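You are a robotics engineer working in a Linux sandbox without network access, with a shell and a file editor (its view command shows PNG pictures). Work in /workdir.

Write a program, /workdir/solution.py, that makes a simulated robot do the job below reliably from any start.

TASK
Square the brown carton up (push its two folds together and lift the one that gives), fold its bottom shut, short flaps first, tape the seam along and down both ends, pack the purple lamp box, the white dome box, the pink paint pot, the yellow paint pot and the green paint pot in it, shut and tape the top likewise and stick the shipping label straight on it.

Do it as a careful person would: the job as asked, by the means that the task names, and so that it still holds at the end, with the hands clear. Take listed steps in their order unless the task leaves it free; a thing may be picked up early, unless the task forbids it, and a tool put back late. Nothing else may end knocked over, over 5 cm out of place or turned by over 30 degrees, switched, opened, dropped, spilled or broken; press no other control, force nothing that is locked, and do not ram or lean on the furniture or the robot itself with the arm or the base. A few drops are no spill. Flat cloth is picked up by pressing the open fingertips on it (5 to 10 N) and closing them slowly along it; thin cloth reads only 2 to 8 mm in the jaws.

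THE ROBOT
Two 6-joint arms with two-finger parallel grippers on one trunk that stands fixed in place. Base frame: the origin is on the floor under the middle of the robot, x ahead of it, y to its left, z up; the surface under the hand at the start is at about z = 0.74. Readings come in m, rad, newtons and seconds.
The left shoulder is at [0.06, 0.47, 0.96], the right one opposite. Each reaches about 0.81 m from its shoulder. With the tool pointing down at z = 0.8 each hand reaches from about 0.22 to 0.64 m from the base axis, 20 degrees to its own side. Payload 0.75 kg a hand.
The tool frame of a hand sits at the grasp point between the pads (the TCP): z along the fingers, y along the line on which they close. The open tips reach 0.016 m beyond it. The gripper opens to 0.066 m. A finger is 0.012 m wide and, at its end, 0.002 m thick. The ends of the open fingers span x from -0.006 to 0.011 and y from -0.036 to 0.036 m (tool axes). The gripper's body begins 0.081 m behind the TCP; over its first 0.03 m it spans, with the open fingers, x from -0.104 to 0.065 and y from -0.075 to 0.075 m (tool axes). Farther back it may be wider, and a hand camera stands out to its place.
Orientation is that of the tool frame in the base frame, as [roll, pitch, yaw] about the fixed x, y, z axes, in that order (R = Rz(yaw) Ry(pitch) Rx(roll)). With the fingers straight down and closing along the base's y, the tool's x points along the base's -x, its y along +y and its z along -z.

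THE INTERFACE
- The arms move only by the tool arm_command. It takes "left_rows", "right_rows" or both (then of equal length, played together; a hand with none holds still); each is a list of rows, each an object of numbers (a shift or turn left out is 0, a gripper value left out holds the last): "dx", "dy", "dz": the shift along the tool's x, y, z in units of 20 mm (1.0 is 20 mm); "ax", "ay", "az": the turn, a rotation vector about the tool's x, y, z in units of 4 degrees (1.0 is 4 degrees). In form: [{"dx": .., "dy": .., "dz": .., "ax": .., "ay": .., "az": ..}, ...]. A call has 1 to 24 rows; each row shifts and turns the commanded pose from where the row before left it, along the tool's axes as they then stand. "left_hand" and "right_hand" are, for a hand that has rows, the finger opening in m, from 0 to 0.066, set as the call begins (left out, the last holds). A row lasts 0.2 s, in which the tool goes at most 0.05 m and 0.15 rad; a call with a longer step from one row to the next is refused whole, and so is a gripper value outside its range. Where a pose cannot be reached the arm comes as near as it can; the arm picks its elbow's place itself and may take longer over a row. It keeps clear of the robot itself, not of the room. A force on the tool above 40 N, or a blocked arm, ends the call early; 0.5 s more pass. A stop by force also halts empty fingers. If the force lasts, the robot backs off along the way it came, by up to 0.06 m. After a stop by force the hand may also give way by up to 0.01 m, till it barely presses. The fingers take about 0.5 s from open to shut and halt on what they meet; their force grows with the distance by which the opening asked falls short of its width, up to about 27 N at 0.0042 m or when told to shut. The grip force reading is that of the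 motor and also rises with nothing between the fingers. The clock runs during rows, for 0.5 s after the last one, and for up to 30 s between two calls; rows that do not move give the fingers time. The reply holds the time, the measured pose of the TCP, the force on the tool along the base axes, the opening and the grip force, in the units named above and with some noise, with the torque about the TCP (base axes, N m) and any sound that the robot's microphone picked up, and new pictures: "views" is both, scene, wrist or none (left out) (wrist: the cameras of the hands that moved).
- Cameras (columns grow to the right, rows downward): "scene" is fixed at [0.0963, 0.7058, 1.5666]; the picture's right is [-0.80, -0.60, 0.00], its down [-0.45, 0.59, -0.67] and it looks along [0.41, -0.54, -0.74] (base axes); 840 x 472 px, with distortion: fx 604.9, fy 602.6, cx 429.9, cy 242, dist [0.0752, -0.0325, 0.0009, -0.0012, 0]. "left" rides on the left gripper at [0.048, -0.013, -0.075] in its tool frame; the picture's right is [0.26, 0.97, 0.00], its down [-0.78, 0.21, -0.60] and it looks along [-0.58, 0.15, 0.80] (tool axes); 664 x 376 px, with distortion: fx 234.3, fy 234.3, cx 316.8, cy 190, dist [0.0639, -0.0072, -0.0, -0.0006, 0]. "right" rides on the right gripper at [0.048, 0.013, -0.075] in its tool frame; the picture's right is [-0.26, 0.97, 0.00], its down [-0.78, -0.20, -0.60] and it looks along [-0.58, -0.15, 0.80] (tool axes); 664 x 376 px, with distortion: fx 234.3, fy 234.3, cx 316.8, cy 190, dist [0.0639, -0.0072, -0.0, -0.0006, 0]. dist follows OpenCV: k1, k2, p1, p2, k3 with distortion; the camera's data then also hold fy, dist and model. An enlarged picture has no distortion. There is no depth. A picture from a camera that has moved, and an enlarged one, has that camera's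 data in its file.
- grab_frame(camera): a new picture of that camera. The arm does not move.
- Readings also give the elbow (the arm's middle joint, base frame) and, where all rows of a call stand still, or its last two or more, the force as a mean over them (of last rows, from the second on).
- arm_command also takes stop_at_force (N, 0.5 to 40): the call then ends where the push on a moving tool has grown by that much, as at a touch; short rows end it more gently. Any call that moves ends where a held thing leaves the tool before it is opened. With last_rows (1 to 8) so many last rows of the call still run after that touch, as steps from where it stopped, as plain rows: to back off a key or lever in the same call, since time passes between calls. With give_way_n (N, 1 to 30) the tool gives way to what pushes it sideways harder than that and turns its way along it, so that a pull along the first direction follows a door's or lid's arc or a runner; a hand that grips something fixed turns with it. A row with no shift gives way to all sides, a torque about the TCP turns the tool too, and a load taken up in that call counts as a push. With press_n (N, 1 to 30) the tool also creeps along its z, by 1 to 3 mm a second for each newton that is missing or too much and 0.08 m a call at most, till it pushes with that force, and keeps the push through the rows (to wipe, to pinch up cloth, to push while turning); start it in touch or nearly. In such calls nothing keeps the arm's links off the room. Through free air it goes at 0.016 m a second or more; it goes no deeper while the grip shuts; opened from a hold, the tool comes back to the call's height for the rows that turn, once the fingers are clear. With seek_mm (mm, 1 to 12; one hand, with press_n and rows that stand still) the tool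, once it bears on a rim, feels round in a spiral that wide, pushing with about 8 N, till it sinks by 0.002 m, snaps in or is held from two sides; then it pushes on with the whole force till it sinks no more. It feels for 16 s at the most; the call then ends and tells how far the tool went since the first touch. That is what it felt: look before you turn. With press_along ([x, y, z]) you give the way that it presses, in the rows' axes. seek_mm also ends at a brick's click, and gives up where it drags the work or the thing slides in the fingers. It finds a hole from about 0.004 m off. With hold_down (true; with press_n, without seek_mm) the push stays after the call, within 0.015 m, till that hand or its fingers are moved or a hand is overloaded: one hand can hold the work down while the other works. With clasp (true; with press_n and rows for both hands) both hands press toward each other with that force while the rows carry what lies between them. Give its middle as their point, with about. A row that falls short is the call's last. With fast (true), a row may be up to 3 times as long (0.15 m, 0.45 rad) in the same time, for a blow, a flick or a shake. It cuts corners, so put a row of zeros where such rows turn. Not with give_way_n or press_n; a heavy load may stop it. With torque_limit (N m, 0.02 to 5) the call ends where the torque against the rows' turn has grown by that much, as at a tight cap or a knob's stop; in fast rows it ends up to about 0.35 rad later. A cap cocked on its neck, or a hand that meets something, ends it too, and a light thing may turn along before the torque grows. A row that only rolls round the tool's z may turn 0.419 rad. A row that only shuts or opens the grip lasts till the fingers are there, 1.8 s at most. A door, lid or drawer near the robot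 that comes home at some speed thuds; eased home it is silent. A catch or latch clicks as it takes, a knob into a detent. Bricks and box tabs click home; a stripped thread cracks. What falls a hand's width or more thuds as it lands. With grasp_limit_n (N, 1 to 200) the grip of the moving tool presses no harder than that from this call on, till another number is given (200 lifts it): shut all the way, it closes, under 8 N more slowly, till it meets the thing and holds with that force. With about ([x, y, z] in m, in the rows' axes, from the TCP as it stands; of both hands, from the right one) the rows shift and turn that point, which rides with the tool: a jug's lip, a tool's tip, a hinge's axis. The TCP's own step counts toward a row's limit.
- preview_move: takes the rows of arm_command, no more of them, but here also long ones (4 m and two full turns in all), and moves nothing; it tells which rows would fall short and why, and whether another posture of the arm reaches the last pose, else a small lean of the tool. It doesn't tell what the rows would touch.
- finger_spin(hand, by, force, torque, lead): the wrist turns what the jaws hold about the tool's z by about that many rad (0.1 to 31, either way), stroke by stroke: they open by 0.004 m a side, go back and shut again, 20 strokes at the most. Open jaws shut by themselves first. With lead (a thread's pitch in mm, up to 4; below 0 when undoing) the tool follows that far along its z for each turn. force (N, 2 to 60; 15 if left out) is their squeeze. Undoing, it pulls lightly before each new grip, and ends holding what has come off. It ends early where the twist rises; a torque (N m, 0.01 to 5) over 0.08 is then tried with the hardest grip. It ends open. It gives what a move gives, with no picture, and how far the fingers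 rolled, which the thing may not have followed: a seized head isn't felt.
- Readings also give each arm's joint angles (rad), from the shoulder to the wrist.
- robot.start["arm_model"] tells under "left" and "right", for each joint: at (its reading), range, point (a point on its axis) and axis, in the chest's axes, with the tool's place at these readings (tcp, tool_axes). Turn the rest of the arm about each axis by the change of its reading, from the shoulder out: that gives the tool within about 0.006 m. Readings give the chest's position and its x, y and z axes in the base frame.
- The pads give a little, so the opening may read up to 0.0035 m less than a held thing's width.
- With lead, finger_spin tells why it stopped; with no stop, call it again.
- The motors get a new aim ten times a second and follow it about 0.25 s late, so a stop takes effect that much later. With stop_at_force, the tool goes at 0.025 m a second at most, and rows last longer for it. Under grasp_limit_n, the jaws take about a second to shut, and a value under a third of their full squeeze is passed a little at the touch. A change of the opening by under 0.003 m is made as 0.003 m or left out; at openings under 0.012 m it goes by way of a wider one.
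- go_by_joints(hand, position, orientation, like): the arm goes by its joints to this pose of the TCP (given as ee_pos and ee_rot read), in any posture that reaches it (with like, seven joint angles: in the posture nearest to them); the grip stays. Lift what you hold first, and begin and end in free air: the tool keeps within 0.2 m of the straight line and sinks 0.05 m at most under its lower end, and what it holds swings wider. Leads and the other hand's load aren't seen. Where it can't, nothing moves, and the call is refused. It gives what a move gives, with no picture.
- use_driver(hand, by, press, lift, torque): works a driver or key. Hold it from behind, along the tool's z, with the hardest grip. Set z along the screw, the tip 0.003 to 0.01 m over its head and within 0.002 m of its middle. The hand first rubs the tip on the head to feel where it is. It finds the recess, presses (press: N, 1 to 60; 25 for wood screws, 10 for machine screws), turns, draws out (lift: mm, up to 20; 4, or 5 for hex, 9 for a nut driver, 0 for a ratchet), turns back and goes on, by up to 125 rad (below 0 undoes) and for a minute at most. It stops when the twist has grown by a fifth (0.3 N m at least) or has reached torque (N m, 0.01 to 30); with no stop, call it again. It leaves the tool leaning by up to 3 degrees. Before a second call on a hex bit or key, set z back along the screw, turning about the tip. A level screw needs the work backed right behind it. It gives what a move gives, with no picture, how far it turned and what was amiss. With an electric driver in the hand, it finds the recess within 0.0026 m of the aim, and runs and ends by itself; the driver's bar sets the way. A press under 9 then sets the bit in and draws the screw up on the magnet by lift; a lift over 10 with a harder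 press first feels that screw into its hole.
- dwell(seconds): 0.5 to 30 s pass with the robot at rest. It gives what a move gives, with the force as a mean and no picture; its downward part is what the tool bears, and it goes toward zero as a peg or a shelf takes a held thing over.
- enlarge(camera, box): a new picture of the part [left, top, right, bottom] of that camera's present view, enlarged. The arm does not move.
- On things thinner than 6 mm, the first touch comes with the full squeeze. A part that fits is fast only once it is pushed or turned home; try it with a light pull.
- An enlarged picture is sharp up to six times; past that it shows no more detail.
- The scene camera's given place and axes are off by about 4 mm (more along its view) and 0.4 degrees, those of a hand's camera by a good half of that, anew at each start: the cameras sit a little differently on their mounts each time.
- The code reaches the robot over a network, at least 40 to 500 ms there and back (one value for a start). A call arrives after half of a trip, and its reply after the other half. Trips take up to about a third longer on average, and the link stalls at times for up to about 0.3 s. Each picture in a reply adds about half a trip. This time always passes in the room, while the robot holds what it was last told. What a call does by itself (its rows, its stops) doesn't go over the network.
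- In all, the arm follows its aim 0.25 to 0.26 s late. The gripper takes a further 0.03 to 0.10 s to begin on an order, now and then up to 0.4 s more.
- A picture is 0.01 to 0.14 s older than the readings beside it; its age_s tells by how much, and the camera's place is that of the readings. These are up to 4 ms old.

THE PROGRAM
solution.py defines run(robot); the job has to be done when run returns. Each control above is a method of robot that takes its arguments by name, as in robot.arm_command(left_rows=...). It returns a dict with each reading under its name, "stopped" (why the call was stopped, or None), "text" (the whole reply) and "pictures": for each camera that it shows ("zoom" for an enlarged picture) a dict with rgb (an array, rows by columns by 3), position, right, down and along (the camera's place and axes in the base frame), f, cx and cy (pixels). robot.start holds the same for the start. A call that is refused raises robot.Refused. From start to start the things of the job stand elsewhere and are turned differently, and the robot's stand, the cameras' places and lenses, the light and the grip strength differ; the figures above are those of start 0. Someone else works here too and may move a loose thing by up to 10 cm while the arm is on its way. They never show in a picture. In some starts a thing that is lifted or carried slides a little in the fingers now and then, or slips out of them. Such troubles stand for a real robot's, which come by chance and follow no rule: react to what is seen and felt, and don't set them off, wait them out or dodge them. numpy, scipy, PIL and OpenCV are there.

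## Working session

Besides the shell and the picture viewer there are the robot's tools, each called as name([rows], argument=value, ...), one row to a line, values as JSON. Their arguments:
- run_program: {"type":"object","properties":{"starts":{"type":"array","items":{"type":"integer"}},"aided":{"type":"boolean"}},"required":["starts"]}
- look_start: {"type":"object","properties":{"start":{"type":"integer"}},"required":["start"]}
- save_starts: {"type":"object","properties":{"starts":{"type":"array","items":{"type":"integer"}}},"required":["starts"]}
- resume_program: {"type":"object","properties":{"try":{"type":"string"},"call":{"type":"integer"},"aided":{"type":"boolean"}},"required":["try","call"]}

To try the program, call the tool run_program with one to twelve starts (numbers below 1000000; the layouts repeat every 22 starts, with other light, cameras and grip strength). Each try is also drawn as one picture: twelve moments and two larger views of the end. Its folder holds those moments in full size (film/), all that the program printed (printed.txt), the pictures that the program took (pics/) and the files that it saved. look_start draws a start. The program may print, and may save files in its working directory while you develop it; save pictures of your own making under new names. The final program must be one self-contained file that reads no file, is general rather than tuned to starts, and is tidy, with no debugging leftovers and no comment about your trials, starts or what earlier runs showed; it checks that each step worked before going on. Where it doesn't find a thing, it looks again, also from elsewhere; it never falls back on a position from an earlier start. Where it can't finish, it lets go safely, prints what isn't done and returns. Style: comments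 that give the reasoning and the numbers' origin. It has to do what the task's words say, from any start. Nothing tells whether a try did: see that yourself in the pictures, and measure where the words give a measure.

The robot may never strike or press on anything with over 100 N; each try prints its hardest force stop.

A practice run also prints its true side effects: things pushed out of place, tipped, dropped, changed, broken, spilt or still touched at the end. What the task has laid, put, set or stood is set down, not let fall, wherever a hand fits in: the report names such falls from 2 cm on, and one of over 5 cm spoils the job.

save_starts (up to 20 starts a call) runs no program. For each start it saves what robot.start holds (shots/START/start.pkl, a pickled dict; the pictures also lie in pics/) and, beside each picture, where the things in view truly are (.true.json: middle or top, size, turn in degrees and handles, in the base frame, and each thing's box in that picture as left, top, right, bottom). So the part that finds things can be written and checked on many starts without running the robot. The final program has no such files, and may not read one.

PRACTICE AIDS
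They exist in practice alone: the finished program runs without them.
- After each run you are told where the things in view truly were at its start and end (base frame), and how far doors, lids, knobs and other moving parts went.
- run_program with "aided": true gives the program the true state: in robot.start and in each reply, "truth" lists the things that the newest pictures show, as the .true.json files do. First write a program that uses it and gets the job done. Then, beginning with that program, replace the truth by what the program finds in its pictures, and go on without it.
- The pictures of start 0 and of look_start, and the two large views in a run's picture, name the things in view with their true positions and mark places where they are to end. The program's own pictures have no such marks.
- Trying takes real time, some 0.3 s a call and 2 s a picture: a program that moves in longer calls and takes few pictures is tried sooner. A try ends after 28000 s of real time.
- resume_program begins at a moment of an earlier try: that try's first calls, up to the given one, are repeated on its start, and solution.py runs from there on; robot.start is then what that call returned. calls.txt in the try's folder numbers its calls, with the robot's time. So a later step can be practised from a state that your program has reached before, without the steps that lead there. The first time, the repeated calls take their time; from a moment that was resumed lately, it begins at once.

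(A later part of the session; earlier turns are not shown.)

```bash
cd /workdir; cat src/a_core.py src/b_rig.py
```

```text
import numpy as np
import cv2
from scipy.ndimage import gaussian_filter, map_coordinates
from scipy.optimize import least_squares
from scipy.spatial.distance import cdist
from scipy.spatial.transform import Rotation

X, Y, Z = np.eye(3)
TABLE = 0.74                      # height of the table top, from the job's description
HANDS = ("left", "right")


class Trouble(Exception):
    """A step did not work and could not be put right."""


# ---------------------------------------------------------------- geometry

def vec(*v):
    return np.array(v, float)


def unit(v):
    v = np.asarray(v, float)
    return v / np.linalg.norm(v)


def turn(axis, degrees):
    x, y, z = unit(axis)
    K, a = np.array([[0, -z, y], [z, 0, -x], [-y, x, 0]]), np.radians(degrees)[..., None, None]
    return np.eye(3) + np.sin(a) * K + (1 - np.cos(a)) * K @ K


def apply(R, v):
    return (R @ np.asarray(v, float)[..., None])[..., 0]


def grid(*ranges):
    """All combinations of the values, one flat array to each range."""
    return [values.ravel() for values in np.meshgrid(*ranges, indexing="ij")]


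def rotvec(R):
    return Rotation.from_matrix(R).as_rotvec()


def from_rotvec(v):
    return Rotation.from_rotvec(v).as_matrix()


def rot_about(i, j, a):
    """The turn of axis i toward axis j by a (rad), for one angle or an array of them."""
    R = np.zeros(np.shape(a) + (3, 3))
    R[..., 3 - i - j, 3 - i - j] = 1
    R[..., i, i] = R[..., j, j] = np.cos(a)
    R[..., j, i] = np.sin(a)
    R[..., i, j] = -R[..., j, i]
    return R


def rot_z(a):
    return rot_about(0, 1, a)


def rot_y(a):
    return rot_about(2, 0, a)


def axes_zy(z, y):
    """Tool axes with the fingers along z, closing as nearly along y as that allows."""
    z = unit(z)
    y = unit(np.asarray(y, float) - z * np.dot(y, z))
    return np.c_[np.cross(y, z), y, z]


def axes_zx(z, x):
    z = unit(z)
    x = unit(np.asarray(x, float) - z * np.dot(x, z))
    return np.c_[x, np.cross(z, x), z]


class Pose:
    """A rigid frame, or an array of them. pose * other chains frames; pose(points) maps points out of it."""

    def __init__(self, p=(0, 0, 0), R=None):
        self.p = np.array(p, float)
        self.R = np.eye(3) if R is None else np.array(R, float)
        if self.p.shape != self.R.shape[:-1]:
            shape = np.broadcast_shapes(self.p.shape, self.R.shape[:-1])
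            self.p, self.R = np.broadcast_to(self.p, shape), np.broadcast_to(self.R, shape + (3,))

    def __mul__(self, other):
        return Pose(self(other.p), self.R @ other.R)

    def __call__(self, points):
        return apply(self.R, points) + self.p

    def __getitem__(self, index):
        return Pose(self.p[index], self.R[index])

    def inv(self):
        back = np.swapaxes(self.R, -1, -2)
        return Pose(-apply(back, self.p), back)

    def shifted(self, d):
        return Pose(self.p + np.asarray(d, float), self.R)

    def turned(self, axis, degrees, about=None):
        Q = turn(axis, degrees)
        c = self.p if about is None else np.asarray(about, float)
        return Pose(c + apply(Q, self.p - c), Q @ self.R)

    def toward(self, other, t):
        return Pose(self.p + (other.p - self.p) * t,
                    self.R @ from_rotvec(rotvec(self.R.T @ other.R) * t))

    def gap(self, other):
        """Distance (m) and angle (degrees) to another pose."""
        return (np.linalg.norm(other.p - self.p),
                np.degrees(np.linalg.norm(rotvec(self.R.T @ other.R))))


def stack(poses):
    """Poses, or arrays of them, side by side along a new last index."""
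    return Pose(np.stack(np.broadcast_arrays(*[pose.p for pose in poses]), -2),
                np.stack(np.broadcast_arrays(*[pose.R for pose in poses]), -3))


# -------------------------------------------------------------- kinematics
# Link lengths and joint ranges are those of robot.start["arm_model"] with all joints at zero.
# The third of its seven joints is fixed, so six are kept here.

SHOULDER = {"left": vec(0.06, 0.47, 0.96), "right": vec(0.06, -0.47, 0.96)}
SENSE = {"left": -1, "right": 1}          # the left arm's waist and rolls count the other way
UPPER_ARM, FOREARM, WRIST_TO_TCP = vec(0.0595, 0, 0.3), 0.3, 0.1998
JOINT_MIN = vec(-3.054, -1.815, 0.035, -3.054, -1.833, -3.054)
JOINT_MAX = vec(3.054, 1.222, 3.107, 3.054, 2.199, 3.054)


def links(hand, q):
    """Origins and axes of upper arm, forearm, wrist and tool, for one set of angles or many."""
    s, q = SENSE[hand], np.asarray(q, float)
    upper = rot_z(s * q[..., 0]) @ rot_y(q[..., 1])
    elbow = SHOULDER[hand] + upper @ UPPER_ARM
    fore = upper @ rot_y(q[..., 2])
    wrist = elbow + fore[..., 2] * FOREARM
    rolled = fore @ rot_z(s * q[..., 3])
    R = rolled @ rot_y(q[..., 4]) @ rot_z(s * q[..., 5])
    origins = np.stack([SHOULDER[hand] + 0 * elbow, elbow, wrist, wrist + R[..., 2] * WRIST_TO_TCP], -2)
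    return origins, np.stack([upper, fore, rolled, R], -3)


def chain(hand, q):
    """The tool's pose, the joints' axes and a point on each."""
    s, (origins, (upper, fore, rolled, R)) = SENSE[hand], links(hand, q)
    axes = np.array([s * Z, upper[:, 1], upper[:, 1], s * fore[:, 2], rolled[:, 1], s * R[:, 2]])
    return Pose(origins[3], R), axes, origins[[0, 0, 1, 2, 2, 2]]


def forward(hand, q):
    origins, axes = links(hand, q)
    return Pose(origins[..., 3, :], axes[..., 3, :, :])


def inverse(hand, p, R):
    """The two elbow-up joint sets (wrist bent one way or the other) for poses; NaN if too far."""
    s = SENSE[hand]
    w = p - R[..., 2] * WRIST_TO_TCP - SHOULDER[hand]
    upper, kink = np.linalg.norm(UPPER_ARM), np.arctan2(UPPER_ARM[0], UPPER_ARM[2])
    c = ((w * w).sum(-1) - upper ** 2 - FOREARM ** 2) / (2 * upper * FOREARM)
    bend, waist = np.arccos(np.where(np.abs(c) <= 1, c, np.nan)), np.arctan2(w[..., 1], w[..., 0])
    lean = (np.arctan2(np.hypot(w[..., 0], w[..., 1]), w[..., 2])
            - np.arctan2(FOREARM * np.sin(bend), upper + FOREARM * np.cos(bend)))
    M = np.swapaxes(rot_z(waist) @ rot_y(lean + bend), -1, -2) @ R
    return np.array([np.stack([s * waist, lean - kink, bend + kink, s * np.arctan2(k * M[..., 1, 2], k * M[..., 0, 2]),
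                               k * np.arccos(np.clip(M[..., 2, 2], -1, 1)),
                               s * np.arctan2(k * M[..., 2, 1], -k * M[..., 2, 0])], -1) for k in (1, -1)])


def postures(hand, pose):
    return [q for q in inverse(hand, pose.p, pose.R) if np.isfinite(q).all()]


def nearest_posture(hand, pose, q):
    found = postures(hand, pose)
    return min(found, key=lambda other: np.abs(other - q).sum()) if found else None


def force_torque(hand, q, force, point):
    """The torque on each joint of a force that acts at a point given in the tool's frame."""
    pose, axes, points = chain(hand, q)
    return (axes * np.cross(pose(point) - points, force)).sum(1)


def gravity_torque(hand, q):
    """Weight's torque on each joint, with rough link masses for an arm of this size."""
    pose, axes, points = chain(hand, q)
    shoulder, elbow, wrist = points[1], points[2], points[3]
    masses = ((1, 0.79, shoulder + (elbow - shoulder) * 0.68), (2, 0.73, elbow + (wrist - elbow) * 0.62),
              (4, 0.67, wrist + pose.R[:, 2] * 0.082))
    torque = np.zeros(6)
    for last, mass, at in masses:
        arm = np.cross(at - points[:last + 1], -9.81 * mass * Z)
        torque[:last + 1] += (axes[:last + 1] * arm).sum(1)
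    return torque


# ----------------------------------------------------------------- cameras

class View:
    """A picture with the place and lens of its camera."""

    def __init__(self, picture, pose=None):
        self.picture = picture
        self.rgb = np.asarray(picture["rgb"])
        self.given = Pose(picture["position"], Rotation.from_matrix(
            np.c_[picture["right"], picture["down"], picture["along"]]).as_matrix())
        self.pose = pose or self.given
        self.focal = vec(picture["f"], picture.get("fy", picture["f"]))
        self.centre = vec(picture["cx"], picture["cy"])
        self.dist = np.array(picture.get("dist", np.zeros(5)), float)
        self.size = vec(self.rgb.shape[1], self.rgb.shape[0])

    def project(self, points, pose=None):
        """Pixels of points; those behind the camera or far outside its field land off the picture."""
        pose = pose or self.pose
        v = (np.atleast_2d(points) - pose.p) @ pose.R
        depth = np.maximum(v[:, 2], 1e-6)
        x, y = np.clip(v[:, 0] / depth, -2, 2), np.clip(v[:, 1] / depth, -2, 2)
        k1, k2, p1, p2, k3 = self.dist
        r2 = np.minimum(x * x + y * y, 4.0)
        g = 1 + r2 * (k1 + r2 * (k2 + r2 * k3))
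        uv = np.c_[x * g + 2 * p1 * x * y + p2 * (r2 + 2 * x * x),
                   y * g + p1 * (r2 + 2 * y * y) + 2 * p2 * x * y] * self.focal + self.centre
        uv[v[:, 2] < 0.005] = -1000
        return uv

    def rays(self, pixels):
        K = np.array([[self.focal[0], 0, self.centre[0]], [0, self.focal[1], self.centre[1]], [0, 0, 1]])
        flat = cv2.undistortPoints(np.asarray(pixels, float).reshape(-1, 1, 2), K, self.dist).reshape(-1, 2)
        d = np.c_[flat, np.ones(len(flat))] @ self.pose.R.T
        return d / np.linalg.norm(d, axis=1, keepdims=True)

    def at_height(self, pixels, z):
        d = self.rays(pixels)
        return self.pose.p + d * ((z - self.pose.p[2]) / d[:, 2])[:, None]

    def inside(self, uv, border=0):
        return ((uv >= border) & (uv <= self.size - 1 - border)).all(-1)

    def sample(self, image, uv):
        return map_coordinates(image, [uv[..., 1], uv[..., 0]], order=1, cval=np.nan)

    def plan(self, image, z, x_range, y_range, cell):
        """The image laid out on the level plane z: rows run along x, columns along y."""
        xs, ys = np.arange(*x_range, cell), np.arange(*y_range, cell)
        uv = self.project(np.stack(grid(xs, ys, [z]), -1)).reshape(len(xs), len(ys), 2).astype(np.float32)
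        return cv2.remap(image, uv[..., 0], uv[..., 1], cv2.INTER_LINEAR), self.inside(uv)


# ------------------------------------------------------------------ motion

# A moving joint trails its aim by its friction, and sags under its load; both were measured from
# the readings of slow moves (degrees, and degrees per N m of weight's torque).
FRICTION = np.radians(vec(0.20, 0.65, 0.35, 0.20, 0.27, 0.20))
FRICTION_BY_LOAD = np.radians(vec(0, 0.075, 0.03, 0, 0, 0))
SAG = np.radians(vec(0, 0.21, 0.07, 0.3, 0.3, 0))
GIVE = np.radians(vec(0.3, 0.21, 0.09, 0.3, 0.3, 4.5))       # how far a joint yields to 1 N m from outside
OPEN = 0.066
TIP = vec(0.0045, 0, 0.016)       # midway between the fingertips, in the tool's frame
DOWN = axes_zy(-Z, Y)


class Arm:
    """One arm. Poses and joint angles here are the true ones: the readings plus `offset`."""

    def __init__(self, hand):
        self.hand = hand
        self.offset = np.zeros(6)     # true joint angles less their readings
        self.mount = Pose()           # the hand camera's true place, in its given frame
        self.q = None                 # joint angles last aimed at
        self.drive = np.zeros(6)      # which way each joint was last driven, from -1 to 1
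        self.trim = np.zeros(6)       # further lead, learnt from the readings while settling
        self.sent = None              # the pose that the robot holds as its command
        self.width = OPEN
        self.load = []                # what it carries, as boxes in the tool's frame
        self.weight = (0.0, TIP)      # the weight of that (N), and where it acts

    @property
    def aim(self):
        return forward(self.hand, self.q)

    def slack(self, q):
        """How far (rad) the joints are from their stops; a straight elbow counts as a stop."""
        read = q - self.offset
        return min(np.min(read - JOINT_MIN), np.min(JOINT_MAX - read), read[2] - 0.25)

    def solve(self, pose, near=None):
        q = nearest_posture(self.hand, pose, self.q if near is None else near)
        if q is None or self.slack(q) < 0.02:
            raise Trouble(f"the {self.hand} hand cannot reach {np.round(pose.p, 3)}")
        return q

    def pressing(self, q, force, point=TIP):
        """The angles to aim at so that, held at q by what it touches, the tool exerts this force."""
        return q + GIVE * force_torque(self.hand, q, force, point)

    def command(self, q):
        """The pose to command so that the arm comes to the joint angles q."""
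        # A joint's lead swings over within a tenth of a degree of travel the other way.
        self.drive = np.clip(self.drive + (q - self.q) / np.radians(0.1), -1, 1)
        self.q = q
        own, carried = gravity_torque(self.hand, q), force_torque(self.hand, q, -Z * self.weight[0], self.weight[1])
        lead = self.drive * (FRICTION + FRICTION_BY_LOAD * np.abs(own + carried)) - SAG * own - GIVE * carried + self.trim
        read = np.clip(q - self.offset + lead, JOINT_MIN + 0.005, JOINT_MAX - 0.005)
        read[2] = max(read[2], 0.21)
        return forward(self.hand, read)

    def row(self, q):
        """The row of arm_command that leads on to q (its units are 20 mm and 4 degrees)."""
        target = self.command(q)
        # A swing of the lead can overrun a row's limit (50 mm, 8.6 degrees); the next row makes it up.
        excess = max(np.array(self.sent.gap(target)) / (0.049, 8.4))
        if excess > 1:
            target = self.sent.toward(target, 1 / excess)
        step, self.sent = self.sent.inv() * target, target
        values = np.r_[step.p / 0.02, np.degrees(rotvec(step.R)) / 4]
        return dict(zip(("dx", "dy", "dz", "ax", "ay", "az"), map(float, values)))


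class Rig:
    """Both arms and the cameras, with the errors of their readings taken out."""

    def __init__(self, robot):
        self.robot = robot
        self.arms = {hand: Arm(hand) for hand in HANDS}
        self.left, self.right = self.arms["left"], self.arms["right"]
        self.scene_fix = Pose()       # the scene camera's true place, in its given frame
        self.reply = robot.start
        for arm in self.arms.values():
            arm.q = self.joints(arm.hand)
            arm.width = self.reply[arm.hand + "_width"]

    def call(self, name, **arguments):
        reply = getattr(self.robot, name)(**arguments)
        if "left_ee_pos" in reply:
            self.reply = reply
        return reply

    def read_joints(self, hand):
        pose = Pose(self.reply[hand + "_ee_pos"],
                    Rotation.from_euler("xyz", self.reply[hand + "_ee_rot"]).as_matrix())
        return np.array(self.reply[hand + "_joint angles"], float)[[0, 1, 3, 4, 5, 6]]

    def joints(self, hand):
        return self.read_joints(hand) + self.arms[hand].offset

    def at(self, hand):
        """Where the tool truly is."""
        return forward(hand, self.joints(hand))

    def opening(self, hand):
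        return self.reply[hand + "_width"]

    def jump(self, hand, q):
        """Go by joints. This also makes the robot's command known exactly, which rows never do."""
        arm = self.arms[hand]
        target = arm.command(q)
        like = np.insert(q - arm.offset, 2, 0.0)
        self.call("go_by_joints", hand=hand, position=target.p.tolist(), like=like.tolist(),
                  orientation=Rotation.from_matrix(target.R).as_euler("xyz").tolist())
        arm.sent = target

    def play(self, tracks, widths=None, **options):
        """Run lists of joint angles, one entry to a row of 0.2 s, for one hand or both."""
        count = len(next(iter(tracks.values())))
        size = int(np.ceil(count / np.ceil(count / 24)))
        for first in range(0, count, size):
            arguments = dict(options)
            for hand, track in tracks.items():
                arm = self.arms[hand]
                arguments[hand + "_rows"] = [arm.row(q) for q in track[first:first + size]]
                if widths and widths.get(hand) is not None:
                    arm.width = arguments[hand + "_hand"] = float(widths[hand])
            if first + size < count:
                arguments.pop("views", None)
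            reply = self.call("arm_command", **arguments)
            if reply["stopped"]:
                self.after_stop(tracks, reply)
        return reply

    def after_stop(self, hands, reply):
        for hand in hands:
            arm = self.arms[hand]
            arm.q, arm.sent = self.joints(hand), forward(hand, self.read_joints(hand))
        raise Trouble(f"a move was stopped ({reply['stopped']})")

    def move(self, left=None, right=None, speed=0.15, spin=35, hold=0, widths=None, by_joints=False, **options):
        """Take the hands through poses, in step with each other, easing in and out.

        speed is in m/s and spin in degrees/s. Between poses the tool goes straight, or with
        by_joints the joints do; then joint angles may be given in place of poses."""
        ways = {hand: way if isinstance(way, list) else [way]
                for hand, way in zip(HANDS, (left, right)) if way is not None}
        legs = max([len(way) for way in ways.values()], default=1)
        for hand in widths or {}:
            ways.setdefault(hand, [self.arms[hand].q])
        fine = {hand: self.trace(hand, way + way[-1:] * (legs - len(way)), by_joints) for hand, way in ways.items()}
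        # The time for each fine step is set by whichever hand, or joint, needs longest for it.
        steps = np.full(len(next(iter(fine.values()))) - 1, 1e-6)
        for hand, track in fine.items():
            poses = [forward(hand, q) for q in track]
            gaps = np.array([a.gap(b) for a, b in zip(poses, poses[1:])])
            swing = np.degrees(np.abs(np.diff(track, axis=0)).max(1))
            steps = np.max([steps, gaps[:, 0] / speed, gaps[:, 1] / spin, swing / (1.5 * spin)], axis=0)
        clock = np.r_[0, np.cumsum(steps)]
        rows = int(np.ceil(clock[-1] / 0.2 + 1.2))
        pace = np.ones(rows)
        pace[[0, -1]] = 0.4           # an abrupt start or stop makes the soft joints overshoot
        times = np.r_[np.cumsum(pace) / pace.sum(), np.ones(hold)] * clock[-1]
        tracks = {hand: list(np.array([np.interp(times, clock, joint) for joint in track.T]).T)
                  for hand, track in fine.items()}
        return self.play(tracks, widths, **options)

    def trace(self, hand, way, by_joints, pieces=16):
        """Joint angles in fine steps along a way, from the present aim on."""
        arm = self.arms[hand]
        track = [arm.q]
        for goal in way:
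            begin = track[-1]
            shares = np.arange(1, pieces + 1) / pieces
            if by_joints or not isinstance(goal, Pose):
                end = arm.solve(goal, begin) if isinstance(goal, Pose) else goal
                track += [begin + (end - begin) * t for t in shares]
                continue
            for t in shares:
                track.append(arm.solve(forward(hand, begin).toward(goal, t), track[-1]))
                if np.abs(track[-1] - track[-2]).max() > 1.2:
                    raise Trouble(f"the {hand} wrist would have to flip on its way")
        return np.array(track)

    def grip(self, hand, width, **options):
        self.play({hand: [self.arms[hand].q] * 3}, {hand: width}, **options)
        return self.opening(hand)

    def hand_view(self, hand, picture):
        """A hand camera's picture with the camera's true place."""
        view = View(picture)
        view.hand, view.read, view.opening = hand, self.read_joints(hand), self.opening(hand)
        view.in_tool = forward(hand, view.read).inv() * view.given
        arm = self.arms[hand]
        view.pose = forward(hand, view.read + arm.offset) * view.in_tool * arm.mount
        return view

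    def look(self, camera, around=None):
        """A new picture; with points `around`, one enlarged to just hold them."""
        if around is None:
            picture = self.call("grab_frame", camera=camera)["pictures"][camera]
        else:
            whole = self.view_of(camera, self.robot.start["pictures"][camera])
            uv = whole.project(around)
            low, high = np.maximum(uv.min(0), 0), np.minimum(uv.max(0), whole.size - 1)
            picture = self.call("enlarge", camera=camera, box=[int(v) for v in (*low, *high)])["pictures"]["zoom"]
        return self.view_of(camera, picture)

    def view_of(self, camera, picture):
        if camera != "scene":
            return self.hand_view(camera, picture)
        view = View(picture)
        view.hand, view.pose = None, view.given * self.scene_fix
        return view
```

```bash
cd /workdir; cat src/c_carton.py src/d_calib.py src/e_plan.py
```

```text
# ------------------------------------------------------- the carton's shape
# Measured on enlarged pictures of the flat carton. Its frame sits in the middle of the inner face
# of the "front" wall, the long one that lies on the table at first: x runs along that wall to the
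# left, y across the tube to the "back" wall, z from the bottom flaps to the top flaps.

LONG, WIDE, BOARD = 0.24, 0.17, 0.004
HALF_LONG_WALL, HALF_SHORT_WALL, FLAP, SLOT = 0.051, 0.047, 0.085, 0.003
DECK, STANDING = HALF_LONG_WALL + BOARD / 2, HALF_LONG_WALL + FLAP     # from the middle to a shut end, an open end
FLAT = 2.0                        # degrees that the flat carton stands open
WALLS = ("front", "left", "back", "right")
LYING = np.c_[Y, Z, X]            # the frame's axes as the carton lies at first, turned straight


class Slab:
    """A box: its frame and half sizes."""

    def __init__(self, pose, half, name=""):
        self.pose, self.half, self.name = pose, np.array(half, float), name

    def corners(self):
        return self.pose(np.array([[i, j, k] for i in (-1, 1) for j in (-1, 1) for k in (-1, 1)]) * self.half)

    def crossed(self, eye, points, grow=0.0):
        """Whether the sight lines from the eye to the points pass through the box."""
        o = (eye - self.pose.p) @ self.pose.R
        d = (points - eye) @ self.pose.R
        d = np.where(np.abs(d) < 1e-9, 1e-9, d)
        a, b = (-self.half - grow - o) / d, (self.half + grow - o) / d
        enter, leave = np.minimum(a, b).max(1), np.maximum(a, b).min(1)
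        return (enter < leave) & (enter < 1) & (leave > 0)

    def distance(self, points):
        return np.linalg.norm(np.maximum(np.abs((points - self.pose.p) @ self.pose.R) - self.half, 0), axis=1)


class Carton:
    """The carton's place, how far it stands open, and how far each flap is folded in (degrees)."""

    def __init__(self, pose, opened=FLAT, flaps=None):
        self.pose, self.opened = pose, opened
        self.flaps = {(wall, end): 0.0 for wall in WALLS for end in (-1, 1)}
        self.flaps.update(flaps or {})

    def wall(self, name):
        """A wall's frame (x along it, y inward, z up the tube), half length and half height."""
        a = np.radians(self.opened)
        side = vec(-np.cos(a), np.sin(a), 0)
        start, along, length = {
            "front": (-X * LONG / 2, X, LONG), "left": (X * LONG / 2, side, WIDE),
            "back": (X * LONG / 2 + side * WIDE, -X, LONG), "right": (-X * LONG / 2 + side * WIDE, -side, WIDE)}[name]
        inward = np.cross(Z, along)
        frame = Pose(start + along * length / 2 - inward * BOARD / 2, np.c_[along, inward, Z])
        return self.pose * frame, length / 2, HALF_LONG_WALL if length == LONG else HALF_SHORT_WALL

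    def flap(self, name, end):
        """A flap's frame on its crease (z out along the flap, y inward) and half its length."""
        frame, half, height = self.wall(name)
        tilt = turn(X, -self.flaps[name, end])
        return frame * Pose(Z * end * height, tilt if end > 0 else turn(Y, 180) @ tilt), half - SLOT

    def folded(self, flaps):
        return Carton(self.pose, self.opened, {**self.flaps, **flaps})

    @property
    def middle(self):
        """The carton's axes at the middle of the tube."""
        return self.pose * Pose(turn(Z, -self.opened) @ -X * WIDE / 2)

    @property
    def end_up(self):
        return 1 if self.pose.R[2, 2] > 0 else -1

    @property
    def deck(self):
        """The middle of the upper end's outside once it is shut: x along the seam, z up."""
        return self.middle * Pose(R=turn(X, 90 - 90 * self.end_up)) * Pose(Z * DECK)

    def slabs(self):
        found = []
        for name in WALLS:
            frame, half, height = self.wall(name)
            found.append(Slab(frame, (half, BOARD / 2, height), (name, 0)))
            for end in (-1, 1):
                frame, half = self.flap(name, end)
                found.append(Slab(frame * Pose(Z * FLAP / 2), (half, BOARD / 2, FLAP / 2), (name, end)))
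        return found


def flat_carton(x, y, yaw):
    """The flat carton with the middle of its outline at x, y."""
    R = rot_z(yaw) @ LYING
    return Carton(Pose(vec(x, y, TABLE + BOARD) + R[:, 0] * WIDE / 2, R))


def upright_carton(x, y, yaw, end_up, flaps=None):
    """The squared carton on its open top flaps (end_up -1), or on its shut bottom (end_up 1)."""
    middle = Pose((x, y, TABLE + (DECK if end_up > 0 else STANDING)), rot_z(yaw) @ turn(X, 90 - 90 * end_up))
    shut = {(wall, -1): 90.0 for wall in WALLS} if end_up > 0 else {}
    return Carton(middle * Pose(-Y * WIDE / 2), 90.0, {**shut, **(flaps or {})})


# ------------------------------------------------------------------ colours

def brownness(rgb):
    """Near 1 on card in any light, near 0 or below on the grey table and the black robot."""
    c = np.asarray(rgb, np.float32)
    r, g, b = c[..., 0], c[..., 1], c[..., 2]
    # Card reads about (170, 130, 85): half its red is missing in blue, and green lies midway.
    tint = (r - b) / (r + 20)
    return tint / 0.42


def card_mask(rgb):
    c = np.asarray(rgb, np.float32)
    r, g, b = c[..., 0], c[..., 1], c[..., 2]
    share = (g - b) / np.maximum(r - b, 1)
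    return (brownness(rgb) > 0.5) & (share > 0.3) & (share < 0.8) & (r > 45)


# --------------------------------------------------------- self-calibration
# The joints read up to 7 degrees off, which puts a fingertip 25 mm from where it is believed. The
# errors are constant through a run, so they can be found from a few pictures of a known shape:
# the flat carton's outline.

def flat_outline():
    """Points round the flat carton's upper face, and the outward direction at each, in its frame."""
    points, outward = [], []
    slabs = {slab.name: slab for slab in Carton(Pose()).slabs()}
    for (wall, end), slab in slabs.items():
        if wall not in ("back", "left"):
            continue
        hx, hy, hz = slab.half
        fold = 1 if wall == "back" else -1            # which end of this wall is a fold of the outline
        edges = [((fold * hx, -hy, 0.004 - hz), (fold * hx, -hy, hz - 0.004), fold * X)] if end == 0 else [
            ((fold * end * hx, -hy, 0.004 - hz), (fold * end * hx, -hy, hz - 0.004), fold * end * X),
            ((0.004 - hx, -hy, hz), (hx - 0.004, -hy, hz), Z)]
        for a, b, out in edges:
            count = int(np.linalg.norm(np.subtract(a, b)) / 0.006)
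            points += list(slab.pose(np.linspace(a, b, count)))
            outward += [slab.pose.R @ out] * count
    return np.array(points), np.array(outward)


def find_flat_carton(view):
    """Slide a rectangle of the flat carton's size over a plan of the card-coloured pixels."""
    cell, x_range, y_range = 0.005, (0.1, 0.8), (-0.5, 0.5)
    plan, _ = view.plan(card_mask(view.rgb).astype(np.float32), TABLE + 0.012, x_range, y_range, cell)
    offsets = np.arange(-54, 55) * cell
    u, v = np.meshgrid(offsets, offsets, indexing="ij")
    best = (-1, 0, 0, 0)
    for yaw in np.radians(np.arange(-60, 61, 3)):
        along, across = np.abs(v * np.cos(yaw) - u * np.sin(yaw)), np.abs(u * np.cos(yaw) + v * np.sin(yaw))
        inner = (along < 0.205) & (across < 0.135)
        rim = (along < 0.225) & (across < 0.155) & ~inner
        score = cv2.filter2D(plan, -1, ((inner - 1.5 * rim) / inner.sum()).astype(np.float32), borderType=cv2.BORDER_CONSTANT)
        i, j = np.unravel_index(score.argmax(), score.shape)
        best = max(best, (score[i, j], x_range[0] + i * cell, y_range[0] + j * cell, yaw))
    return np.array(best[1:]) if best[0] > 0.55 else None


def edge_normals(view, points, outward, along):
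    uv = view.project(points)
    t = view.project(points + along * 1e-3) - uv
    n = np.c_[t[:, 1], -t[:, 0]] / np.maximum(np.linalg.norm(t, axis=1), 1e-9)[:, None]
    return uv, n * np.sign(((view.project(points + outward * 1e-3) - uv) * n).sum(1))[:, None]


def match_outline(view, points, outward, reach):
    """Look across the outline, up to `reach` pixels, for where the lit card ends."""
    if not hasattr(view, "red"):
        view.red = gaussian_filter(view.rgb[..., 0].astype(np.float32), 0.6)
        view.brown = gaussian_filter(brownness(view.rgb), 0.7)
    uv, n = edge_normals(view, points, outward, np.cross(outward, Z))
    s = np.arange(-reach - 4, reach + 4.01, 0.25 if reach < 10 else 0.5)
    k = int(round(1 / (s[1] - s[0])))
    line = uv[:, None] + s[None, :, None] * n[:, None]
    red, brown = view.sample(view.red, line), view.sample(view.brown, line)
    middle = slice(4 * k, -4 * k)
    drop = np.nan_to_num((red[:, 3 * k:-5 * k] - red[:, 5 * k:-3 * k]) / (red[:, 2 * k:-6 * k] + 10))
    beyond_red, beyond = red[:, 8 * k:], brown[:, 8 * k:]
    # Card inside and no card outside; and not black outside either, which would be a finger.
    drop[~((brown[:, 2 * k:-6 * k] > 0.6) & (beyond < 0.45) & (beyond_red > 0.24 * red[:, 2 * k:-6 * k]))] = 0
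    best = drop.argmax(1)
    good = (drop.max(1) > 0.12) & ~hidden_by_fingers(view, uv)
    return good, uv + s[middle][best][:, None] * n, n


def hidden_by_fingers(view, uv):
    return np.zeros(len(uv), bool)


def calibration_postures(rig, hand, middle):
    """Postures that show the carton to the hand's camera, with the wrist bent and rolled differently."""
    side = -SENSE[hand]
    found = []
    for x, y, z, roll in ((0.30, 0.20, 1.08, 0), (0.50, 0.22, 1.02, 40), (0.48, 0.30, 0.93, -10),
                          (0.40, 0.14, 1.00, -50), (0.30, 0.16, 0.94, 20), (0.30, 0.32, 1.00, 70)):
        p = vec(x, side * y + 0.5 * middle[1], z)
        sight = unit(middle - p)
        # The fingers leave the picture clear about 20 degrees off their own direction.
        R = turn(sight, side * roll) @ axes_zx(sight, SHOULDER[hand] * [1, 1, 0] - p * [1, 1, 0] - Z * 0.2) @ turn(Y, 20)
        q = (postures(hand, Pose(p, R)) or [None])[0]
        if q is not None and rig.arms[hand].slack(q) > 0.1 and q[4] > 0.15:
            found.append(q)
    return found


def fit_errors(rig, views, place):
    """Fit joint offsets, camera mounts and the carton's place to the outline in all the views."""
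    points, outward = flat_outline()
    # How far each unknown is expected to be off: from the job's description, joints from experience.
    spread = np.r_[np.tile(np.r_[np.radians([2, 0.7, 0.7, 4, 2, 4]), [0.002] * 3, [0.004] * 3], 2),
                   [0.004, 0.004, 0.007], [0.007] * 3, [0.05, 0.05, 0.3]]

    def unpack(x):
        x = x * spread
        for i, hand in enumerate(HANDS):
            part = x[12 * i:12 * i + 12]
            rig.arms[hand].offset, rig.arms[hand].mount = part[:6], Pose(part[6:9], from_rotvec(part[9:]))
        rig.scene_fix = Pose(x[24:27], from_rotvec(x[27:30]))
        for view in views:
            arm = rig.arms.get(view.hand)
            view.pose = (forward(view.hand, view.read + arm.offset) * view.in_tool * arm.mount if arm
                         else view.given * rig.scene_fix)
        return flat_carton(*(place + x[30:]))

    x = np.zeros(len(spread))
    for reach in (45, 30, 18, 10, 5, 3, 3):
        carton = unpack(x)
        matches = [match_outline(view, carton.pose(points), outward @ carton.pose.R.T, reach if view.hand else min(reach, 14) + 2)
                   for view in views]

        def misses(x):
            world = unpack(x).pose(points)
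            # Neighbouring points err alike, so each counts as if it were 3 pixels uncertain.
            return np.concatenate([((view.project(world[good]) - found[good]) * n[good]).sum(1) / 3
                                   for view, (good, found, n) in zip(views, matches)])

        scale = max(reach / 15, 0.25)
        for _ in range(2):
            weight = 1 / np.sqrt(1 + (misses(x) / scale) ** 2) / max(1, reach / 8)
            x = least_squares(lambda x: np.r_[misses(x) * weight, x], x, method="lm", max_nfev=120).x
    carton = unpack(x)
    world = carton.pose(points)
    shares = [np.sum(np.abs(((view.project(world) - found) * n).sum(1)[good]) < 1.2) / len(points)
              for view, (good, found, n) in zip(views, matches)]
    return carton, shares, np.median(np.abs(misses(x))) * 3


# --------------------------------------------------------------- clearance
# The robot keeps clear of nothing in the room, so every motion is first tried on a model in which
# the arms and the things are sets of boxes.

def block(x, y, z, pose=Pose(), name=""):
    """A box from its ranges, in mm, along the axes of a frame."""
    ranges = np.array([x, y, z]) / 1000
    return Slab(pose * Pose(ranges.mean(1)), (ranges[:, 1] - ranges[:, 0]) / 2, name)


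# Measured on pictures of the arms. The links are numbered as links() returns them.
BODY = [(0, block((-35, 35), (-50, 50), (0, 300))), (0, block((-25, 90), (-50, 50), (265, 335))),
        (1, block((-28, 28), (-50, 50), (-30, 60))), (1, block((-22, 22), (-24, 24), (60, 200))),
        (2, block((-30, 30), (-42, 42), (-110, 25))),
        (3, block((-42, 42), (-42, 42), (-232, -145))), (3, block((-38, 27), (-38, 38), (-145, -100))),
        (3, block((-19, 21), (-77, 77), (-105, -72))),           # the fingers' rail
        (3, block((-112, -60), (-27, 27), (-142, -93))), (3, block((-62, -35), (-18, 18), (-150, -110))),
        (3, block((20, 63), (-26, 26), (-95, -68)))]             # the two cameras and their stalk
# A finger in slices from its tip back: the range along the tool's x, the thickness, the range along z.
FINGER = [((-2, 11), 3, (11, 16)), ((-4, 12), 6, (3, 11)), ((-8, 15), 10, (-7, 3)), ((-12, 18), 14, (-18, -7)),
          ((-16, 21), 19, (-30, -18)), ((-21, 25), 25, (-45, -30)), ((-27, 29), 33, (-72, -45))]
ROOM = [block((190, 1200), (-900, 900), (600, 740), name="table"),
        block((-300, 195), (-700, 700), (600, 832), name="platform")]


class Shape:
    """Boxes through the moments of a motion: centres and axes by moment and box, and half sizes."""

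    def __init__(self, p, R, half):
        self.p, self.R, self.half = p, R, half

    @staticmethod
    def of(*moments):
        return Shape(np.array([[s.pose.p for s in slabs] for slabs in moments]),
                     np.array([[s.pose.R for s in slabs] for slabs in moments]),
                     np.array([s.half for s in moments[0]]))

    @staticmethod
    def arm(hand, q, opening, load=(), tips=0):
        """An arm with what it carries, less the first `tips` slices of its fingers."""
        parts = BODY + [(3, slab) for slab in load]
        for x, thick, z in FINGER[tips:]:
            parts += [(3, block(x, sorted((k * opening * 500, k * (opening * 500 + thick))), z)) for k in (-1, 1)]
        origins, axes = links(hand, np.atleast_2d(q))
        link, local = [i for i, _ in parts], Shape.of([slab for _, slab in parts])
        axes = axes[:, link]
        return Shape(origins[:, link] + (axes @ local.p[0, :, :, None])[..., 0], axes @ local.R, local.half)

    def only(self, boxes):
        return Shape(self.p[:, boxes], self.R[:, boxes], self.half[boxes])

    def gaps(self, other, most=0.05):
        """For each moment the least gap to another shape: below zero where they overlap."""
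        count = max(len(self.p), len(other.p))
        pa, Ra, pb, Rb = (np.broadcast_to(v, (count,) + v.shape[1:]) for v in (self.p, self.R, other.p, other.R))
        # Only pairs whose one box comes near the ball round the other are worked out in full.
        local = pa[:, None] @ Rb - (pb[:, :, None] @ Rb)
        outside = np.maximum(np.abs(local) - other.half[:, None], 0)
        k, j, i = np.nonzero((outside * outside).sum(-1) < (most + np.linalg.norm(self.half, axis=1)) ** 2)
        a, b = self.half[i], other.half[j]
        M = np.swapaxes(Ra[k, i], 1, 2) @ Rb[k, j]
        t = ((pb[k, j] - pa[k, i])[:, None] @ Ra[k, i])[:, 0]
        A, u, v = np.abs(M), [1, 2, 0], [2, 0, 1]
        # Two boxes are apart by the widest gap along a face's normal or across two edges.
        faces = np.maximum(np.abs(t) - a - (A @ b[..., None])[..., 0],
                           np.abs(t[:, None] @ M)[:, 0] - b - (a[:, None] @ A)[:, 0])
        edges = (np.abs(t[:, v, None] * M[:, u] - t[:, u, None] * M[:, v])
                 - a[:, u, None] * A[:, v] - a[:, v, None] * A[:, u]
                 - b[:, None, u] * A[:, :, v] - b[:, None, v] * A[:, :, u] - 1e-5) / np.sqrt(np.maximum(1 - M * M, 1e-9))
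        least = np.full(count, most)
        np.minimum.at(least, k, np.maximum(faces.max(1), edges.max((1, 2))))
        return least


def self_gaps(shape):
    """Gaps between a hand (past its wrist) and its own upper arm."""
    return shape.only(slice(7, None)).gaps(shape.only(slice(0, 3)))


def between(a, b, step=0.04):
    """Joint angles from a to b, close enough that no part of the arm moves more than about 2 cm."""
    count = int(np.abs((b - a) * [1, 1, 0.8, 0.45, 0.45, 0.3]).max() / step) + 2
    return np.linspace(a, b, count)


def strain(arm, q):
    """A cost for postures near the joints' stops, near full stretch or with the wrist straight."""
    read = q - arm.offset
    room = np.min([(read - JOINT_MIN).min(-1), (JOINT_MAX - read).min(-1),
                   0.5 * (read[..., 2] - 0.25), np.abs(read[..., 4]) + 0.05], axis=0)
    return np.where(room > 0.1, 3 * np.maximum(1 - room / 0.45, 0) ** 2, np.inf)


def crowding(gap, least=0.004, ample=0.022):
    """A cost for coming close to things."""
    return np.where(gap > least, 8 * np.maximum(1 - (gap - least) / (ample - least), 0) ** 2, np.inf)


def best_track(arm, poses, cost, price=0.0, near=None):
    """Of several runs of poses (by candidate and step) the best: its index, joint track and cost.

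    cost(q, step) prices postures; a run costs its own price and that of its dearest step."""
    q = inverse(arm.hand, poses.p, poses.R)
    count, q = q.shape[1], q.reshape(-1, *q.shape[2:])
    worst = strain(arm, q).max(1)
    worst[np.abs(np.diff(q, axis=1)).max((1, 2), initial=0) > 0.9] = np.inf
    crowded = np.zeros(len(q))
    for step in range(q.shape[1]):
        alive = np.nonzero(np.isfinite(worst + crowded))[0]
        if len(alive) == 0:
            break
        crowded[alive] = np.maximum(crowded[alive], cost(q[alive, step], step))
    total = worst + crowded + np.resize(price, len(q))
    if near is not None:
        total += 0.1 * np.nan_to_num(np.linalg.norm(q[:, 0] - near, axis=1))
    best = np.argmin(total)
    if not np.isfinite(total[best]):
        raise Trouble(f"the {arm.hand} hand finds no room")
    return best % count, q[best], total[best]


def best_chain(arm, stages, keep=2500):
    """The cheapest smooth track that takes one of the poses of each stage, and its dearest step.

    A stage is an array of poses, their prices and a function that prices postures."""
    layers = []
    for poses, price, cost in stages:
        q = inverse(arm.hand, poses.p, poses.R).reshape(-1, 6)
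        own = strain(arm, q) + np.resize(price, len(q))
        alive = np.isfinite(own)
        q, own = q[alive], own[alive] + (cost(q[alive]) if alive.any() else 0)
        kept = np.argsort(own)[:min(keep, np.isfinite(own).sum())]
        if len(kept) == 0:
            raise Trouble(f"the {arm.hand} hand finds no room")
        q, own, total, source = q[kept], own[kept], own[kept], None
        if layers:
            leap = cdist(q, layers[-1][0], "sqeuclidean")
            ways = layers[-1][2] + np.where(leap < 0.8, 6 * leap, np.inf)
            total, source = own + ways.min(1), ways.argmin(1)
        layers.append((q, own, total, source))
    best, track, dearest = np.argmin(layers[-1][2]), [], 0
    if not np.isfinite(layers[-1][2][best]):
        raise Trouble(f"the {arm.hand} hand finds no smooth way")
    for q, own, _, source in layers[::-1]:
        track.insert(0, q[best])
        dearest, best = max(dearest, own[best]), None if source is None else source[best]
    return np.array(track), dearest


def route(arm, goal, gaps, seed=0):
    """Joint angles to go by on a clear way to the goal; gaps(q) tells the clearance of postures."""
    start, random = arm.q, np.random.default_rng(seed)
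    ends = gaps(np.array([start, goal]))

    def shortfall(way):
        """How far the way comes within 25 mm of things; near its ends it may be as close as they are."""
        q = np.concatenate([between(a, b) for a, b in zip([start] + way, way)])
        far = [np.abs(q - end).max(1) for end in (start, goal)]
        wanted = np.min([np.full(len(q), 0.025)] + [gap - 0.002 + 0.06 * d for gap, d in zip(ends, far)], axis=0)
        return np.max(wanted - gaps(q))

    best = (shortfall([goal]), [goal])
    for spread in (0.25, 0.4, 0.6, 0.8, 1.0):
        if best[0] <= 0 or (best[0] < 0.008 and spread > 0.5):
            break
        ways = []
        for shares in [[0.5], [0.15, 0.85]] * 40:
            # Ways round things mostly lead over them, with the upper arm leaning back.
            shift = (random.normal(size=6) * [0.6, 0.5, 0.6, 0.8, 0.8, 0.5] - [0, 0.5, 0.3, 0, 0, 0]) * spread
            vias = [start + (goal - start) * t + shift + random.normal(size=6) * 0.25 * spread for t in shares]
            if min(map(arm.slack, vias)) > 0.1:
                ways.append(vias + [goal])
        ways = [way for way in ways if gaps(np.array(way[:-1])).min() > 0.03]
        ways.sort(key=lambda way: np.linalg.norm(np.diff([start] + way, axis=0), axis=1).sum())
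        for way in ways[:25]:
            best = min(best, (shortfall(way), way), key=lambda tried: tried[0])
            if best[0] <= 0:
                break
    if best[0] > 0.015:
        raise Trouble(f"no clear way was found for the {arm.hand} arm")
    return best[1]
```

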